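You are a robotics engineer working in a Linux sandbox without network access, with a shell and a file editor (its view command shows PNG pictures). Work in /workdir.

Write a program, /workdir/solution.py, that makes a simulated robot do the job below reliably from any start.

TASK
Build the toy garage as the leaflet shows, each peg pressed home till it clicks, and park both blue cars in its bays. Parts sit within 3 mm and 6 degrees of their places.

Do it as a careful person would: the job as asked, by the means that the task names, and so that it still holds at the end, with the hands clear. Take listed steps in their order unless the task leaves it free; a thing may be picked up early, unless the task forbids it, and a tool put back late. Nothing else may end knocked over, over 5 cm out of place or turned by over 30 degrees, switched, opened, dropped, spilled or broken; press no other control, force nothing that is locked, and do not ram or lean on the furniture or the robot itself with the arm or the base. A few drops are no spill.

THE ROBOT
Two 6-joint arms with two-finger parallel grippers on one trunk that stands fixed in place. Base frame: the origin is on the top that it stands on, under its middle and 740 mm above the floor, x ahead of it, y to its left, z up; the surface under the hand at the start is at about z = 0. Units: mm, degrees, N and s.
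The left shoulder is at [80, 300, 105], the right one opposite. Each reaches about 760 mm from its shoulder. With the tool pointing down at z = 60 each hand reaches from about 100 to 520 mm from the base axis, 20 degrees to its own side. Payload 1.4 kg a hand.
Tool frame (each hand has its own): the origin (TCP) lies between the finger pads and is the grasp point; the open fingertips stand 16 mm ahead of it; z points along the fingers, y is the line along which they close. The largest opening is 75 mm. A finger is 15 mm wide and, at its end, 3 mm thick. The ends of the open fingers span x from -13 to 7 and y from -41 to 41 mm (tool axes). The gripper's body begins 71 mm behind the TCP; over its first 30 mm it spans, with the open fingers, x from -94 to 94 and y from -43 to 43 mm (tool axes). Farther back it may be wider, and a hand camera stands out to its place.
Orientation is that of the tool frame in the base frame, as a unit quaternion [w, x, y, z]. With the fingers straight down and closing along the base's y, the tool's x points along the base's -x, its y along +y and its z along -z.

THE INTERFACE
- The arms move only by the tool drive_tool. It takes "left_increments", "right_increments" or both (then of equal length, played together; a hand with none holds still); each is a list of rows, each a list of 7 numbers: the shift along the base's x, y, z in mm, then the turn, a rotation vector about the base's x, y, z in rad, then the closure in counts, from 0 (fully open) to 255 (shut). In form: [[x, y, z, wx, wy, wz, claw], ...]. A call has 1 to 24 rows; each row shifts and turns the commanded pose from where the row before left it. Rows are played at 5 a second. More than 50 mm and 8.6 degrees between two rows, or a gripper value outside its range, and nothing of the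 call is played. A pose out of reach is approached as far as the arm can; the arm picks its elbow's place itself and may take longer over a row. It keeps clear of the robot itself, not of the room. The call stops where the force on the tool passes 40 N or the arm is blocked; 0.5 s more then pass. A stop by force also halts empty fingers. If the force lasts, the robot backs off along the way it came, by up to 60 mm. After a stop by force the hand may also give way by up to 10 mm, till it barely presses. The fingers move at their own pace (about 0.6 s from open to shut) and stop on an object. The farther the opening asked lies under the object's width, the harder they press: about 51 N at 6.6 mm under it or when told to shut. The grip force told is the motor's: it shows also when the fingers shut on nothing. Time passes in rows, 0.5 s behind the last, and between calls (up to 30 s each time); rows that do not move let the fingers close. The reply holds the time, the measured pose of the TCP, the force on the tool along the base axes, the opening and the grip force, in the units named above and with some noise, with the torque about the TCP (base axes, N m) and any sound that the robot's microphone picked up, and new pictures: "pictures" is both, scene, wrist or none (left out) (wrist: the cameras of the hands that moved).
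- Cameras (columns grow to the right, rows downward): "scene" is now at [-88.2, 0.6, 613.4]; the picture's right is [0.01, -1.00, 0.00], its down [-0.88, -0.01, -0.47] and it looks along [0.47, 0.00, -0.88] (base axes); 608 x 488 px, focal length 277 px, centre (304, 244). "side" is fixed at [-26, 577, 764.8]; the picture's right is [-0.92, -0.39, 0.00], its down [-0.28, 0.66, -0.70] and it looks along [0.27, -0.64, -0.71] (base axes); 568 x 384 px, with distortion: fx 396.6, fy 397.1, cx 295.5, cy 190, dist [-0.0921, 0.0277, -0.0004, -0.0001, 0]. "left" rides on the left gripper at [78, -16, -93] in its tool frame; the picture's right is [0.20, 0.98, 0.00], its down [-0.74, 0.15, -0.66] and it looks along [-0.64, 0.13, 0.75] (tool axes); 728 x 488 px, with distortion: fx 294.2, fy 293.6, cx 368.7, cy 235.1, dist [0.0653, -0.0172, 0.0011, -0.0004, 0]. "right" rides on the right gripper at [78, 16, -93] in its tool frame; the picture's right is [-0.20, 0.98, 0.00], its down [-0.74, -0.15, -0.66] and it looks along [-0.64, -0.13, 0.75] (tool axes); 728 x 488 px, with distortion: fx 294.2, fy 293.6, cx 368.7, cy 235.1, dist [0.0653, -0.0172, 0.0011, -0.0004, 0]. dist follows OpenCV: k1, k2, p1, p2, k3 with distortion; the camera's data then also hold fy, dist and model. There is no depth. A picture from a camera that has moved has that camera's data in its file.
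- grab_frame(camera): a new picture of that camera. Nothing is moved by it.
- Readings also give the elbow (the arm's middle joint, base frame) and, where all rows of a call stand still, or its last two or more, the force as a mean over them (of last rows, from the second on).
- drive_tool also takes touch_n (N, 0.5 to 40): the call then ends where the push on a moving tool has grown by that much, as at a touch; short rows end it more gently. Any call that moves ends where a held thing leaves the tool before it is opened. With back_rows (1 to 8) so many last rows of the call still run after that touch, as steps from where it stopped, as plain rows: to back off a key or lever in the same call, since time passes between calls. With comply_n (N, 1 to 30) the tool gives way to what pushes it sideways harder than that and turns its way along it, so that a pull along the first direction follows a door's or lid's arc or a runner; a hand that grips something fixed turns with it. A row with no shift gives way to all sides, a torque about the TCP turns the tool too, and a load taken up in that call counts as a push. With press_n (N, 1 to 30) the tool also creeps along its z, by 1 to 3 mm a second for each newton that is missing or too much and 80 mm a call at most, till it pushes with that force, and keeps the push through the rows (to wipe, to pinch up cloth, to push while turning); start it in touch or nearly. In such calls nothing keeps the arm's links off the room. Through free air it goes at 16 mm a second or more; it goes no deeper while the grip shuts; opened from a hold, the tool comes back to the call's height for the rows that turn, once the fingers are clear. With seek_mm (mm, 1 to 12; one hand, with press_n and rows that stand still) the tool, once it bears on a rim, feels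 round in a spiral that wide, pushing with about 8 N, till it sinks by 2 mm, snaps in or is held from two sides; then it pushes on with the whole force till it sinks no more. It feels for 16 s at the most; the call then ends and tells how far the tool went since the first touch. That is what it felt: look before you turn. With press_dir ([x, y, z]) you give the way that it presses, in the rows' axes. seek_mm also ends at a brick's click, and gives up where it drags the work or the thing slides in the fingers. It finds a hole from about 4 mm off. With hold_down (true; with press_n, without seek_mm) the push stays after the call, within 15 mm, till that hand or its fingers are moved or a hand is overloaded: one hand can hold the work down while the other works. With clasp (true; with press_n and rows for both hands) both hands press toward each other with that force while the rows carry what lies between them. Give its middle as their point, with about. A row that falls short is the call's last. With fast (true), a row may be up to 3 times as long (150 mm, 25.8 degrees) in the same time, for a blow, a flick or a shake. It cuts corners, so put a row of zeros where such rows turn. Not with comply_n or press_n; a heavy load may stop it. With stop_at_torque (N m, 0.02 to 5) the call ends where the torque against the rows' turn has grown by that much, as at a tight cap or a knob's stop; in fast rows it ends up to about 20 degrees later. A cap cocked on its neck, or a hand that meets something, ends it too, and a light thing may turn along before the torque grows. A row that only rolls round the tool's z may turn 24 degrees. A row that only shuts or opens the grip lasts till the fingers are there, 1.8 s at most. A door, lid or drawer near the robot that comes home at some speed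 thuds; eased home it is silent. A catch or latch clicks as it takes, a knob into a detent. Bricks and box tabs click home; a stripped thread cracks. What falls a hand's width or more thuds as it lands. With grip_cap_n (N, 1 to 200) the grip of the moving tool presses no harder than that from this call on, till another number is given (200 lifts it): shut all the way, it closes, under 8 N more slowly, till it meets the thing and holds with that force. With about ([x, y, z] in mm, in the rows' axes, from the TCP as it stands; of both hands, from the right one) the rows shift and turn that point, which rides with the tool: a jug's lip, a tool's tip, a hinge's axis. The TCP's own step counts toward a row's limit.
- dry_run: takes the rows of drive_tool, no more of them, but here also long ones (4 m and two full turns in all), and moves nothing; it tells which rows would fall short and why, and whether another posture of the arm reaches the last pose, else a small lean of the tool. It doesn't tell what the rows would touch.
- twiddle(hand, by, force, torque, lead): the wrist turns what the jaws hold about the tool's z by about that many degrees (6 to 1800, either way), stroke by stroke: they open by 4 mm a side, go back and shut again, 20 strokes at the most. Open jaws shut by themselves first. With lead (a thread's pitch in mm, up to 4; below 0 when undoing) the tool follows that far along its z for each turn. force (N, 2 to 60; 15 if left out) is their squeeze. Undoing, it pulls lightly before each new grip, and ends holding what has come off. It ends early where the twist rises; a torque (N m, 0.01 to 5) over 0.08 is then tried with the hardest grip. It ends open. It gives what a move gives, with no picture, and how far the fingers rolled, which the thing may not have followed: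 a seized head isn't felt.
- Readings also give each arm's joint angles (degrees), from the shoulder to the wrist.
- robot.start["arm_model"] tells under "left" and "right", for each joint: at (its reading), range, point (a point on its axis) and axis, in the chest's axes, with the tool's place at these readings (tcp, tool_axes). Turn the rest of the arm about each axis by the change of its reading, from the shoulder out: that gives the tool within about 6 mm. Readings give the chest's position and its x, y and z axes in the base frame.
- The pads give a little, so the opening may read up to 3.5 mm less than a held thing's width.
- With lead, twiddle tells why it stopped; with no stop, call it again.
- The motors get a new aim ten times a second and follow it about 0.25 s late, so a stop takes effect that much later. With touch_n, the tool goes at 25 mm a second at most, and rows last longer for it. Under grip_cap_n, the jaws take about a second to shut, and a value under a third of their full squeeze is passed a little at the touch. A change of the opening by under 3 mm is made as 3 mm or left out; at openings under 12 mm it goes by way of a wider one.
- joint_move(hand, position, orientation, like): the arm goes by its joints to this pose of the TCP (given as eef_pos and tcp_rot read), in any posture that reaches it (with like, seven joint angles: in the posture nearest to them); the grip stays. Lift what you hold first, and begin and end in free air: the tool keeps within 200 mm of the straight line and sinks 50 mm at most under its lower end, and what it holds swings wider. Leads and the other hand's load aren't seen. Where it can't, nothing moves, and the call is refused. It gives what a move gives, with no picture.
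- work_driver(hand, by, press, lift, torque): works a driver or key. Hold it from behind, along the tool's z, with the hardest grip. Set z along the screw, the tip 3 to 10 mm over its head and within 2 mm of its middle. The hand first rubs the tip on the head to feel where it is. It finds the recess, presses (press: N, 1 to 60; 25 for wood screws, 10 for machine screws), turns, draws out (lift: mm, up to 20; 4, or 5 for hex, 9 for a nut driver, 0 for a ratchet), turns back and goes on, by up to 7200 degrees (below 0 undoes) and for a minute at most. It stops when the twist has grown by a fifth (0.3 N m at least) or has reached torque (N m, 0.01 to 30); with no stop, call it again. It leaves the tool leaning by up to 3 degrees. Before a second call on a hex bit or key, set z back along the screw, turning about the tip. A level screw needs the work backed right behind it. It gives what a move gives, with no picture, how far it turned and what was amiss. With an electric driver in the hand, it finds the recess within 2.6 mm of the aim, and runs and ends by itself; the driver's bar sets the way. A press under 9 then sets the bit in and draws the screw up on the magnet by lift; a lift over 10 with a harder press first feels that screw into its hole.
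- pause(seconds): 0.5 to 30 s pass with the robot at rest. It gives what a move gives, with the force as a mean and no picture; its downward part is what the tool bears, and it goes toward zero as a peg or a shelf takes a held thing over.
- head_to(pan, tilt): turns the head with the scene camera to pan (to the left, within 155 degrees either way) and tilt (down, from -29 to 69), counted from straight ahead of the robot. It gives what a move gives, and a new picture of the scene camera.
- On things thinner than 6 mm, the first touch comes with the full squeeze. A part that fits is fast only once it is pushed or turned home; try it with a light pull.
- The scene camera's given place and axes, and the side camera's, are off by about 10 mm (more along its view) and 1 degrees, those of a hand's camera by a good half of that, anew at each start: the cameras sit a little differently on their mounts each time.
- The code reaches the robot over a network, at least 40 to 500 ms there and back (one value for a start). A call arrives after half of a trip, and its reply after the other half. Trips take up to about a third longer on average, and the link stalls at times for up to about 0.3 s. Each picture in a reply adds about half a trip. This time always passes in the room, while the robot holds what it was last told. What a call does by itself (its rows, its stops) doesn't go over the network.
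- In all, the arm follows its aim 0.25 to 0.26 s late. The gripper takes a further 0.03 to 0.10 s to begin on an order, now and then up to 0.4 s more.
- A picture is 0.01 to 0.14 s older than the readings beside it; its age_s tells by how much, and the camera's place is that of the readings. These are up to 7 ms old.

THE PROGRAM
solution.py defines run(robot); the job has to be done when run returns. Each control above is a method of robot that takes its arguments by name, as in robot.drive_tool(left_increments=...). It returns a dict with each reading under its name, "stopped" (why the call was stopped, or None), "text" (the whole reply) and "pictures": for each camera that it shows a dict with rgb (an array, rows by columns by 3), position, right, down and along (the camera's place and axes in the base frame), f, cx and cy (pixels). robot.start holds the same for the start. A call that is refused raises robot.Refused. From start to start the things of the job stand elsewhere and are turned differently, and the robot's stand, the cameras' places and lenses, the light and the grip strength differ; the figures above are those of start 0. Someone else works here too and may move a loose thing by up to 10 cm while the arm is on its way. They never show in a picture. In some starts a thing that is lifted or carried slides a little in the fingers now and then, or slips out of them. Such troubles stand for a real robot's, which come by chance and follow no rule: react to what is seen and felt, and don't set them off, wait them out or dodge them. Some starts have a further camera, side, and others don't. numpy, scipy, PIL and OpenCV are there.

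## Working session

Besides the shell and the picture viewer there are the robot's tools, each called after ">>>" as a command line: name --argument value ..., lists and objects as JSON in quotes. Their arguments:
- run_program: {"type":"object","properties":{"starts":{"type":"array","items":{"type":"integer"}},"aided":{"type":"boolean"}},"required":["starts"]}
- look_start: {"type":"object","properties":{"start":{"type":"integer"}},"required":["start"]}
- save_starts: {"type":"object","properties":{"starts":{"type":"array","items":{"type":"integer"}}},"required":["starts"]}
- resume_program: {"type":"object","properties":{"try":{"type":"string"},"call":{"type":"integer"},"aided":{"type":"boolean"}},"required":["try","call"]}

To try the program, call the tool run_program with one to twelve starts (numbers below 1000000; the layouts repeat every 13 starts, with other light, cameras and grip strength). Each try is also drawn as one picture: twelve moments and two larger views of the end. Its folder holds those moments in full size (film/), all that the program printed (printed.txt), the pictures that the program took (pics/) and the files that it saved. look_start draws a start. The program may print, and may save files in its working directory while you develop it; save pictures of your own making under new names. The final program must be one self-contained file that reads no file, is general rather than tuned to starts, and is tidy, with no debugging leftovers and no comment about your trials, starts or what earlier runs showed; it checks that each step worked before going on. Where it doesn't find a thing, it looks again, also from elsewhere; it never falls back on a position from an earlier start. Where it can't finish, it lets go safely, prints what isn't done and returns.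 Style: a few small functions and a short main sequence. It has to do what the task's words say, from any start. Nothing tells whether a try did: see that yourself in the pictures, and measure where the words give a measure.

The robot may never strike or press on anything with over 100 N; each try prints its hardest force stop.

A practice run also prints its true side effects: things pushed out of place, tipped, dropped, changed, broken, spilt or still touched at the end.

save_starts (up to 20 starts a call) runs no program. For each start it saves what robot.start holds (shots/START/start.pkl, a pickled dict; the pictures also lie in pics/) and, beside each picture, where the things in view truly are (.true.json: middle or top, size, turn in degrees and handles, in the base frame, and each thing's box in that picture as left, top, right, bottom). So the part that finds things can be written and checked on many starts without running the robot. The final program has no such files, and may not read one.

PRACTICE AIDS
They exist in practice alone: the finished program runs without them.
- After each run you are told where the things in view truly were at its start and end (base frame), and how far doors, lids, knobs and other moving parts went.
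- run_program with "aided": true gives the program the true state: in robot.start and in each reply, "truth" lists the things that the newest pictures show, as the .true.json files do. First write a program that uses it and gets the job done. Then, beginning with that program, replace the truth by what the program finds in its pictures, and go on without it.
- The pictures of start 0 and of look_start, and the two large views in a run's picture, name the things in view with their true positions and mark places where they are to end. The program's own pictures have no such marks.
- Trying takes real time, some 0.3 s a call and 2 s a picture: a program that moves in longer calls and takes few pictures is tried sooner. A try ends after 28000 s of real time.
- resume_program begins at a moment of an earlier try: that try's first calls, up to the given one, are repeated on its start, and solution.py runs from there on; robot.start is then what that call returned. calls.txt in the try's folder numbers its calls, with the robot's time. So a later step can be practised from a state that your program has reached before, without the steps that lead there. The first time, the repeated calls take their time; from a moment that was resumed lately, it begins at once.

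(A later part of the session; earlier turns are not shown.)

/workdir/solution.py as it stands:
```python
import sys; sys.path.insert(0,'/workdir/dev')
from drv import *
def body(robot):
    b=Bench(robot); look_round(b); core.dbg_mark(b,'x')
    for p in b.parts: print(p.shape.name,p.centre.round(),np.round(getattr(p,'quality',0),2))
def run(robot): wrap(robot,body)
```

```bash
cd /workdir && ls && wc -l src/*.py && cat build.py
```

```text
build.py
dev
mont.py
pics
runs
shots
solution.py
src
start0
tmp
   103 src/a_geom.py
   216 src/b_parts.py
   251 src/c_arm.py
   274 src/d_view.py
   247 src/e_find.py
   175 src/f_room.py
   204 src/g_plan.py
   201 src/h_survey.py
   461 src/i_skills.py
    92 src/j_main.py
  2224 total
import glob,sys,re
src=''.join(open(f).read() for f in sorted(glob.glob('/workdir/src/?_*.py')))
open('/workdir/dev/core.py','w').write(src)
if len(sys.argv)>1:
    out=''.join(l for l in src.splitlines(True) if not l.rstrip().endswith('#dbg'))
    open('/workdir/solution.py' if sys.argv[1]=='x' else sys.argv[1],'w').write(out.rstrip()+'\n')
```

```bash
cd /workdir && cat src/g_plan.py
```

```text
# ---------------------------------------------------------------- choosing grasps

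PLAY = 13  # by how much the fingers are wider than the part on their way in and out
BACK_OFF = shift(0, 0, -np.array([0, 20, 40, 60]))
HAND_OVER_COST = 5
SLIPS = twist([(0, 0, 0.5, 0, 0, 0), (2.5, 0, 2, 0, 1.5, 0), (-2.5, 0, 1, 0, -1.5, 0)])  # how a grasp may go amiss


def swept_balls(gap):
    """The hand's balls with the fingers open, and those of the fingers' ends when they are shut on the part."""
    return np.concatenate([hand_balls(gap), hand_balls(gap - PLAY)[..., np.r_[:22, 35:57], :]], -2)


def pad_frame(point, closing):
    """A frame at a grip's point, its y along the line on which the fingers close."""
    across, frame = unit(np.cross(closing, (0, 0, -1) if abs(closing[Z]) < 0.5 else (0, 1, 0))), shift(*point)
    frame[:3, :3] = np.c_[across, closing, np.cross(across, closing)]
    return frame


def usual_grips(shape):
    """Poses of the tool all round each of the part's grips, with their width and cost."""
    for point, closing, width, cost in shape.grips:
        around = (pad_frame(point, closing) @ turn(Y, np.arange(0, 360, 15))[:, None] @ turn(Z, [0, 180])).reshape(-1, 4, 4)
        for depth, extra in shape.depths:
            yield around @ shift(0, 0, -depth), width, cost + extra


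def odd_grips(part, rng, count=4000):
    """The same from above, for a part in a tight spot: slid and tipped at random, so long as both pads bear on it."""
    shape = part.shape
    for point, closing, width, cost in shape.grips:
        x, z, depth = rng.uniform(-1, 1, (3, count)) * [[0.4 * shape.radius], [0.4 * shape.radius], [5]]
        poses = (pad_frame(point, closing) @ shift(x, 0, z) @ turn(Y, rng.uniform(0, 360, count))
                 @ turn(Z, rng.choice([0, 180], count)) @ shift(0, 0, -8 - depth))
        poses = poses[(part.pose @ poses)[:, Z, Z] < -0.3]
        pads = np.mgrid[-5:5:3, -1:2:2, 2:15:3].reshape(3, -1).T * [1, 0.3 * width, 1]
        bearing = (shape.solids.distance(apply(poses, pads)) < 0).reshape(-1, 4, 2, 5).sum((1, 3)).min(1)
        yield poses[bearing >= 4], width, cost + 0.6 * shape.radius / bearing[bearing >= 4]


class Grasps:
    """Ways to hold one kind of part: the tool's pose in the part's frame, the width, the opening and a cost."""

    def __init__(self, shape, grips, play):
        found = []
        for poses, width, cost in grips:
            shut, wide = hand_balls(width + 1), hand_balls(min(width + play, 75))
            fits = (shape.solids.distance(apply(poses, shut[:, :3])) - shut[:, 3]).min(1) > -0.2
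            room = (shape.solids.distance(apply(poses[:, None] @ BACK_OFF, wide[:, :3])) - wide[:, 3]).min((1, 2))
            sights = unit(apply(poses, (78, 0, -93)) - shape.centre)
            end_on = np.maximum(0.7 - norm(shape.size * np.sqrt(1 - sights ** 2)) / norm(shape.size), 0)
            costs = cost + np.maximum(4 - room, 0) / 3 + 12 * end_on
            found.append([values[fits & (room > 0.8)] for values in (poses, np.full(len(poses), width), costs)])
        self.poses, self.widths, self.costs = map(np.concatenate, zip(*found))
        self.gaps, self.known_pairs = np.minimum(self.widths + play, 75), None

    def __getitem__(self, number):
        return self.poses[number], self.widths[number], self.gaps[number]

    def meeting(self, pose, gap, among=slice(None)):
        """The cost of a hand-over between a hand at that pose and one with each of the grasps."""
        own, others = swept_balls(gap), inv(pose) @ self.poses[among]
        k = np.flatnonzero(others[:, Z, Z] < 0.5)
        balls = swept_balls(self.gaps[among][k])
        room = np.zeros(len(others))
        room[k] = apart(apply(others[k], balls[..., :3]), balls[..., 3], own[:, :3], own[:, 3]).min(1, initial=50)
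        return np.where(room > 2.5, HAND_OVER_COST + (np.maximum(10.5 - room, 0) / 2.7) ** 2, np.inf)

    def pairs(self):
        if self.known_pairs is None:
            self.known_pairs = np.full((len(self.poses),) * 2, np.inf)
            for k, (pose, gap) in enumerate(zip(self.poses, self.gaps)):
                self.known_pairs[k, k:] = self.known_pairs[k:, k] = self.meeting(pose, gap, slice(k, None))
        return self.known_pairs


def squeeze(room, ample, scant):
    """The cost of having so little room: none if ample, steep under scant, and no way at all well under that."""
    return np.where(room > scant - 2.5, (np.maximum(ample - room, 0) / (ample - scant) * 1.5) ** 2
                    + 3 * np.maximum(scant - room, 0) ** 2, np.inf)


def cramped(q):
    """The cost of being near the joints' limits somewhere on each way."""
    return squeeze(slack_of(q).min(-1), 9, 0.5)


def unsteady(q):
    """The cost of a straight way on which the joints have far to turn or the arm is nearly stretched."""
    turned = abs(q[..., -1, :] - q[..., 0, :]).sum(-1)
    return np.nan_to_num((np.maximum(turned - 45, 0) / 20) ** 2 + (np.maximum(60 - q[..., 0, 2], 0) / 18) ** 2)


def stop_costs(bench, arm, part, tools, gaps, floor):
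    """The cost of coming to each of the tool poses with open fingers, of shutting them and of lifting from there."""
    strict = arm.solve(np.stack([tools, raised(tools, 13)], 1))
    costs = cramped(strict) + (1 + tools[:, Z, Z]) * 2
    k = np.flatnonzero(np.isfinite(costs))
    if len(k):
        q = arm.solve(np.concatenate([tools[k, None] @ BACK_OFF, raised(tools[k], 35)[:, None]], 1), LEAN)
        room = np.minimum(bench.clearance(arm, np.nan_to_num(q), hand_balls(gaps[k])[:, None], floor, part).min(1),
                          bench.clearance(arm, np.nan_to_num(q[:, 0]), hand_balls(gaps[k] - PLAY), floor, part))
        costs[k] += squeeze(room, 8, 2.5) + unsteady(q[:, :4]) + np.where(slack_of(q).min(1) > -1.5, 0, np.inf)
    return costs, strict[:, 0]


def press_costs(arm, q, point):
    """The cost of pushing down on the point from each posture: the more the arm gives, the higher."""
    frames = arm.frames(q)
    pressing = q + strain(frames, point, -25 * UPRIGHT)
    give = norm(arm.frames(pressing)[-1][..., :3, 3] - frames[-1][..., :3, 3])
    room = off_column(arm, *body_balls(arm, pressing, hand_balls(20))).min(-1)
    costs = (give / 55) ** 2 + (np.maximum(give - 85, 0) / 10) ** 2 + (np.maximum(25 - room, 0) / 8) ** 2
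    return cramped(pressing[:, None] * 0.95) + np.nan_to_num(costs)


def seat_costs(bench, arm, part, seat, grasps, gaps):
    """The cost of bringing the part home with each grasp, for each of its turns that look alike."""
    poses = seat @ part.shape.turns[:, None]
    tools = (poses @ grasps).reshape(-1, 4, 4)
    costs, q = stop_costs(bench, arm, part, tools, np.tile(gaps, len(poses)), 4)
    if part.shape not in (CAR, DECK):
        socket = apply(seat, part.shape.socket)
        costs += press_costs(arm, q, socket)
        costs += (norm(apply(tools, (0, 0, 6))[:, :2] - socket[:2]) / max(12, part.shape.radius / 3)) ** 2
        fingers = hand_balls(np.tile(gaps, len(poses)) - PLAY)[:, :70]
        spare = (apply(tools, fingers[..., :3])[..., Z] - fingers[..., 3]).min(1) - socket[Z]
        costs += squeeze(spare - bench.mishaps / 2, 8, 4.5)
    return costs.reshape(len(poses), -1)


def costs_to_go(bench, part, seat, hand_overs):
    """For each arm and grasp, the least cost of getting the part into the seat with up to so many hand-overs."""
    grasps = GRASPS[part.shape]
    costs = np.array([[seat_costs(bench, arm, part, seat, grasps.poses @ slip, grasps.gaps) for arm in bench.arms]
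                      for slip in SLIPS])
    costs = np.minimum(costs, costs[0] + 25).mean(0).min(1) + 1.5 * grasps.costs
    for _ in range(hand_overs):
        costs = np.minimum(costs, (grasps.pairs() + costs[::-1, None]).min(2) + grasps.costs)
    return costs


def pick_costs(bench, arm, part, grasps):
    """The cost of taking the part up with each of the grasps; higher near those that have just failed."""
    tools = part.pose @ grasps.poses
    costs = stop_costs(bench, arm, part, tools, grasps.gaps, part.lowest)[0]
    for tool in [tool for tried, tool in bench.tried if tried is arm]:
        costs += 1 + 6 * np.exp(-(norm(apply(tools, (78, 0, -93)) - apply(tool, (78, 0, -93))) / 50) ** 2)
    return costs + bench.rng.random(len(costs)) * bench.mishaps / 2


def choose_pick(bench, parts, seat):
    """The best of the parts to take for the seat, the arm for it and the grasp."""
    shape = parts[0].shape
    grasps = GRASPS[shape]
    picks = np.array([[pick_costs(bench, arm, part, grasps) for arm in bench.arms] for part in parts])
    costs = picks + costs_to_go(bench, parts[0], seat, 0)
    if costs.min() > HAND_OVER_COST + 2:
        costs = picks + costs_to_go(bench, parts[0], seat, 3)
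    k, side, number = np.unravel_index(costs.argmin(), costs.shape)
    options = [(costs.min(), parts[k], bench.arms[side], grasps[number])]
    if picks[k, side, number] > 12 or np.isinf(costs.min()):
        for part in parts:
            odd = Grasps(shape, odd_grips(part, bench.rng), 0.6 * PLAY)
            for arm in bench.arms:
                costs = pick_costs(bench, arm, part, odd) + odd.costs + 4 * HAND_OVER_COST
                options += [(cost, part, arm, odd[number]) for number, cost in enumerate(costs)]
    cost, *pick = min(options, key=first)
    if np.isinf(cost):
        raise Gone(parts[0], 'cannot be taken as it is seen to lie')
    return pick


def choose_hand_over(bench, part, costs):
    """Of the other hand's grasps with these costs: the best that both arms can meet at, with the giver's posture."""
    giver, taker, grasps = part.carrier, bench.other(part.carrier), GRASPS[part.shape]
    places = shift(*bench.rng.uniform([190, -130, 130], [400, 130, 290], (4000, 3)).T)
    places[:, :3, :3] = Rotation.random(len(places), bench.rng).as_matrix()
    places = places @ shift(*-part.shape.centre)
    giving = giver.solve((places @ inv(part.place))[:, None] @ BACK_OFF[[0, 3]])
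    effort = cramped(giving) + unsteady(giving) + places[:, Z, 3] / 150
    effort += np.nan_to_num(abs(giving[:, 0] - giver.lagging).sum(1)) / 300
    places, giving, effort = (values[np.isfinite(effort)] for values in (places, giving, effort))
    best = (np.inf, None, None)
    for number in np.argsort(costs)[:12]:
        if costs[number] + effort.min(initial=np.inf) < best[0]:
            taking = taker.solve((places @ grasps.poses[number])[:, None] @ BACK_OFF[[0, 3]])
            total = costs[number] + effort + cramped(taking) + unsteady(taking)
            for k in np.argsort(total)[:15]:
                if total[k] < best[0] and all(
                        bench.clearance(arm, q[k], hand, 60, part).min() > 30 for arm, q, hand in
                        ((giver, giving, bench.laden(giver)), (taker, taking, hand_balls(75)))):
                    middles, radii = body_balls(giver, giving[k, 0], hand_balls(giver.gap))
                    others, sizes = body_balls(taker, taking[k, 0], hand_balls(grasps.gaps[number]))
                    if min(apart(middles[-12:], radii[-12:], others, sizes).min(),
                           apart(others[-12:], sizes[-12:], middles, radii).min()) > 25:
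                        best = (total[k], grasps[number], giving[k, 0])
    return best


GRASPS = {shape: Grasps(shape, usual_grips(shape), PLAY) for shape in (PUMP, PILLAR, DECK, RAMP, SIGN, LAMP, CAR, RAIL)}
```

```bash
cd /workdir && cp tmp/final_042.py solution.py && cat src/f_room.py && cat dev/b18.py
```

```text
# ---------------------------------------------------------------- room to move

def finger_balls():
    """Balls (x, y, z, radius) that fill one finger of the shut hand."""
    balls = []
    for z, back, thickness, count in ((14, -4.5, 2.6, 3), (9, -9.5, 3.7, 4), (3, -15, 4.9, 5), (-4, -21, 6.2, 5),
                                      (-12, -29, 7.7, 5), (-22, -38, 11, 5), (-34, -48, 15, 4), (-48, -58, 21, 4)):
        for share in np.linspace(0, 1, count):
            r = thickness / 2 * (1 - 0.4 * share)
            balls.append((6.6 - r + share * (back + 2 * r - 6.6), r + max(0, -0.06 * z), z, r))
    return np.array(balls)


FINGER_BALLS = finger_balls()
PALM_BALLS = np.array([*[(x, y, -76, 17) for x in (-80, -55, -30, -7) for y in (-36, -12, 12, 36)],
                       *[(-44, 0, z, 32) for z in range(-205, -100, 25)], (-80, 0, -105, 24),
                       *[(x, y, -64, 11) for x in (-84, -62) for y in (-44, 44)], (-84, -18, -64, 11), (-84, 18, -64, 11),
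                       (89, 17, -107, 21), (89, -17, -107, 21), (5, 0, -120, 14), (32, 0, -118, 16), (60, 0, -115, 20)])
LINK_BALLS = {3: [(66, 0, 62, 44), (74, 0, 0, 36), (0, 0, 0, 42)],
              2: [(0, 0, 0, 55), *[(x, 0, 60, 38) for x in (50, 100, 150, 200)]],
              1: [(0, 0, z, 42) for z in (70, 120, 170, 220)]}
FOOT_BALLS = np.array([*[(0, y, 38, 47) for y in (-70, -25, 25, 70)], (4, 0, 97, 66), (0, 0, 140, 45)])
PARKED = np.array([0, -35, 100, 55, 0, 0])


def hand_balls(gap):
    finger = FINGER_BALLS + np.multiply.outer(gap, [0, 0.5, 0, 0])[..., None, :]
    palm = np.broadcast_to(PALM_BALLS, np.shape(gap) + PALM_BALLS.shape)
    return np.concatenate([finger, finger * [1, -1, 1, 1], palm], -2)


def body_balls(arm, q, hand):
    """Middles and radii of the balls that fill the hand and the arm in these postures."""
    frames = arm.frames(q)
    groups = [(frames[-1], hand)] + [(frames[k], np.array(balls)) for k, balls in LINK_BALLS.items()]
    return (np.concatenate([apply(frame, balls[..., :3]) for frame, balls in groups], -2),
            np.concatenate([balls[..., 3].reshape(-1, balls.shape[-2])[0] for _, balls in groups]))


def apart(middles, radii, other_middles, other_radii):
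    """How far each ball is from the nearest of the others."""
    a, b = middles.astype(np.float32), other_middles.astype(np.float32)
    squares = (a * a).sum(-1)[..., None] - 2 * a @ b.T + (b * b).sum(-1)
    return (np.sqrt(np.maximum(squares, 0)) - other_radii.astype(np.float32)).min(-1) - radii


def off_column(arm, middles, radii):
    """How far the balls beyond the upper arm are from that arm's foot."""
    return apart(middles, radii, apply(arm.foot, FOOT_BALLS[:, :3]), FOOT_BALLS[:, 3])[..., :-4]


class Bench:
    """The two arms, the parts and what stands around them."""

    def __init__(self, robot):
        self.robot, self.parts, self.base, self.rng = robot, [], None, np.random.default_rng(0)
        self.mishaps, self.patience, self.tried = 0, 40, []
        self.arms = [Arm(robot, 'left', 1), Arm(robot, 'right', -1)]

    def other(self, arm):
        return self.arms[arm is self.arms[0]]

    def fence(self, back):
        """Keeps the arms off the head's stand, the leaflet behind the kit, the walls and the things beside the trays."""
        self.room = Solids([lathe([(55, -50), (55, 70)]), lathe([(45, 70)]) + lathe([(50, 520)], -155),
                            block(200, 170, 500, 750, -110),
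                            prism([(back, 0), (back + 165, 255), (900, 255), (900, -50), (back, -50)], 520, self.middle),
                            block(200, 3000, -50, 900, back + 340), block(3000, 200, -50, 900, 0, self.middle - 770),
                            block(900, 1000, -50, 85, 630, self.middle + 935)])
        for arm in self.arms:
            choices = PARKED + np.outer([50, 35, 20, 0], [arm.side, 0, 0, 0, 0, 0])
            middles, radii = body_balls(arm, choices, hand_balls(75))
            arm.parked = choices[np.minimum((self.room.distance(middles) - radii).min(1), 50).argmax()]

    def clearance(self, arm, q, hand, floor=4, ignore=None, other=None):
        """How far the arm with these hand balls stays from everything, in each posture; 50 at most."""
        middles, radii = body_balls(arm, q, hand)
        rim = np.full(len(radii), 10.0)
        rim[:70] = np.tile(np.interp(FINGER_BALLS[:, Z], [-34, -4, 9], [10, 0, -3]), 2)
        rim[len(hand_balls(0)):hand.shape[-2]], rim[-4:] = 0, -60
        room = np.minimum(middles[..., Z] - radii - rim - np.asarray(floor)[..., None], 50)
        room = np.minimum(room, self.room.distance(middles) - radii)
        mate = self.other(arm)
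        for owner in self.arms:
            room[..., :-4] = np.minimum(room[..., :-4], off_column(owner, middles, radii))
        beside, sizes = body_balls(mate, mate.parked if other is None else other, hand_balls(mate.gap))
        near = np.minimum.reduce([norm(middles - beside[k]) for k in (0, 86, -8, -3)]) < radii + 190
        each = np.broadcast_to(radii, near.shape)
        room[near] = np.minimum(room[near], apart(middles[near], each[near], beside, sizes))
        for part in self.parts:
            if part is not ignore and part.carrier is not arm:
                near = ((middles - part.centre) ** 2).sum(-1) < (part.shape.radius + radii + 35) ** 2
                distance = part.shape.berth.distance(apply(inv(part.pose), middles[near]))
                room[near] = np.minimum(room[near], distance - each[near])
        return np.minimum(room.min(-1), outreach(q) - 40)

    def laden(self, arm):
        """The hand's balls as it is now, with what it holds."""
        load = arm.load
        points = apply(load.place, np.r_[load.shape.points[:70], load.shape.box]) if load else np.zeros((0, 3))
        return np.r_[hand_balls(arm.gap), np.c_[points, np.ones(len(points))]]

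    def route(self, arm, goal, floor=4):
        """Two postures by way of which the arm gets to the goal with room to spare; after mishaps, the way varies."""
        rng, hand, ends = self.rng, self.laden(arm), np.array([arm.lagging, goal])
        other = self.other(arm).lagging
        first, last = self.clearance(arm, ends, hand, floor, other=other)
        shares = np.r_[np.arange(0, 1, 1 / 7), np.arange(1, 2, 1 / 20), np.linspace(2, 3, 8)]
        blend = np.maximum(1 - abs(shares[:, None] - np.arange(4)), 0)
        drawn = arm.solve(arm.frames(ends)[-1] @ shift(0, 0, -50), LEAN)
        lifts = np.mgrid[0:37:12, 0:37:12].reshape(2, -1).T[..., None] * SHOULDER
        vias = np.r_[ends - lifts, np.where(slack_of(drawn)[:, None] > 0, drawn, ends) - lifts[[0, 1, 4, 5, 8, 9]]]
        for spread in (1, 1, 0.7, 0.7, 0.5, 0.5, 0.3, 0.3, 0):
            vias = np.clip(vias, np.minimum(JOINT_LOW, ends), np.maximum(JOINT_HIGH, ends))
            ways = blend @ np.insert(vias, [0, 2], ends, axis=1)
            gone = np.cumsum(norm(np.diff(arm.frames(ways)[-1][..., :3, 3], axis=1, prepend=np.tile(
                arm.pose[:3, 3], (len(ways), 1, 1)))), axis=1)
            left = gone[:, -1:] - gone
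            height = np.maximum(floor, np.minimum(75, 0.4 * np.minimum(gone, left) - 15))
            wanted = np.minimum(30, np.minimum(first + 0.25 * gone, last + 0.25 * left)) - 3
            lack = np.maximum(wanted - self.clearance(arm, ways, hand, height, other=other), 0)
            length = gone[:, -1] + abs(np.diff(ways, axis=1)).sum((1, 2)) + 40 * self.mishaps * rng.random(len(ways))
            best = (length + 40 * lack.max(1) + 5 * lack.sum(1)).argmin()
            if lack[best].max() < 3 or not spread:
                break
            vias = vias[best] + np.r_[np.zeros((1, 2, 6)), rng.normal(size=(24, 2, 6)) * spread * [12, 12, 15, 20, 20, 30]
                                      * (rng.random((24, 2, 6)) < 0.5)]
        if self.clearance(arm, ways[best], hand, floor, other=other).min() < min(first, last, 12) - 3:
            raise Trouble(f'no free way for the {arm.name} arm')
        return vias[best]

    def travel(self, arm, goal, floor=4):
        if abs(goal - arm.lagging).max() > 2.5:
            arm.forget()
            arm.follow([*self.route(arm, goal, floor), goal], 36)

    def park(self, arm):
        self.travel(arm, arm.parked)

    def view(self, arm, picture):
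        balls = [np.column_stack(body_balls(a, a.lagging, hand_balls(a.gap)))[-7 if a is arm else 0:] for a in self.arms]
        columns = [(60, 300 * side, z, 45) for side in BOTH for z in (20, 70, 120)] + [(0, 0, 20, 58), (-10, 0, 90, 40)]
        return View(picture, arm, np.concatenate([*balls, columns]))

    def look(self, arm):
        arm.drive(pictures='wrist')
        dbg_state(self, arm)  #dbg
        return self.view(arm, arm.picture)

    def outlooks(self, arm, target, floor, other=None):
        """Postures from which the hand's camera sees the target, with a cost for each.

        Beside the other arm in a given posture there is less choice, so that slanting views count too.
        """
        most_slant, askance, count, room = (48, 0, 1500, 35) if other is None else (72, 1, 20000, 32)
        azimuth, slant, roll, distance, pan, tilt = self.rng.uniform(
            [0, 0, 0, 190, -30, -10], [360, most_slant, 360, 360 + 40 * askance, 30, 26], (count, 6)).T
        cameras = shift(*target) @ turn(Z, azimuth) @ turn(Y, 180 + slant) @ turn(Z, roll) @ shift(0, 0, -distance)
        q = arm.solve(cameras @ turn(Y, askance * pan) @ turn(X, askance * tilt - 20) @ inv(arm.camera))
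        k = np.flatnonzero(slack_of(q) > 6)
        k = k[self.clearance(arm, q[k], self.laden(arm), floor, other=other) > room] if len(k) else k
        return q[k], (distance[k] / 220) ** 2 + (slant[k] / most_slant) ** 2

    def unhidden(self, holder, points, eye):
        """Which of the points neither an arm, nor what it holds, nor the garage hides from the eye."""
        middles, radii = body_balls(holder, holder.lagging, hand_balls(holder.gap))
        along = (middles - eye) @ unit(points - eye).T
        aside = norm(middles - eye)[:, None] ** 2 - along ** 2
        hidden = ((aside < (radii[:, None] + 2.5) ** 2) & (along < norm(points - eye))).any(0)
        for part in self.parts:
            if part.carrier:
                hidden |= part.shape.solids.hides(*(apply(inv(part.pose), p) for p in (points, eye)))
        return ~hidden


from plan import *
route=Bench.route
def route2(self,arm,goal,floor=4):
    try: return route(self,arm,goal,floor)
    except Trouble:
        hand=self.laden(arm); ends=np.array([arm.lagging,goal]); o=self.other(arm)
        print('NOWAY',arm.name,ends.round(),self.clearance(arm,ends,hand,floor,other=o.lagging),o.lagging.round(),floor)
        for q in ends: print('   ',arm.frames(q)[-1][:3,3].round(),limiter(self,arm,q,hand,floor,arm.load))
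        dump((self,arm.name,goal,floor),'/workdir/tmp/noway.pkl')
        raise
Bench.route=route2
bench=load(8); rng=np.random.default_rng(0); bench.rng=np.random.default_rng(0)
print(job(bench))
```

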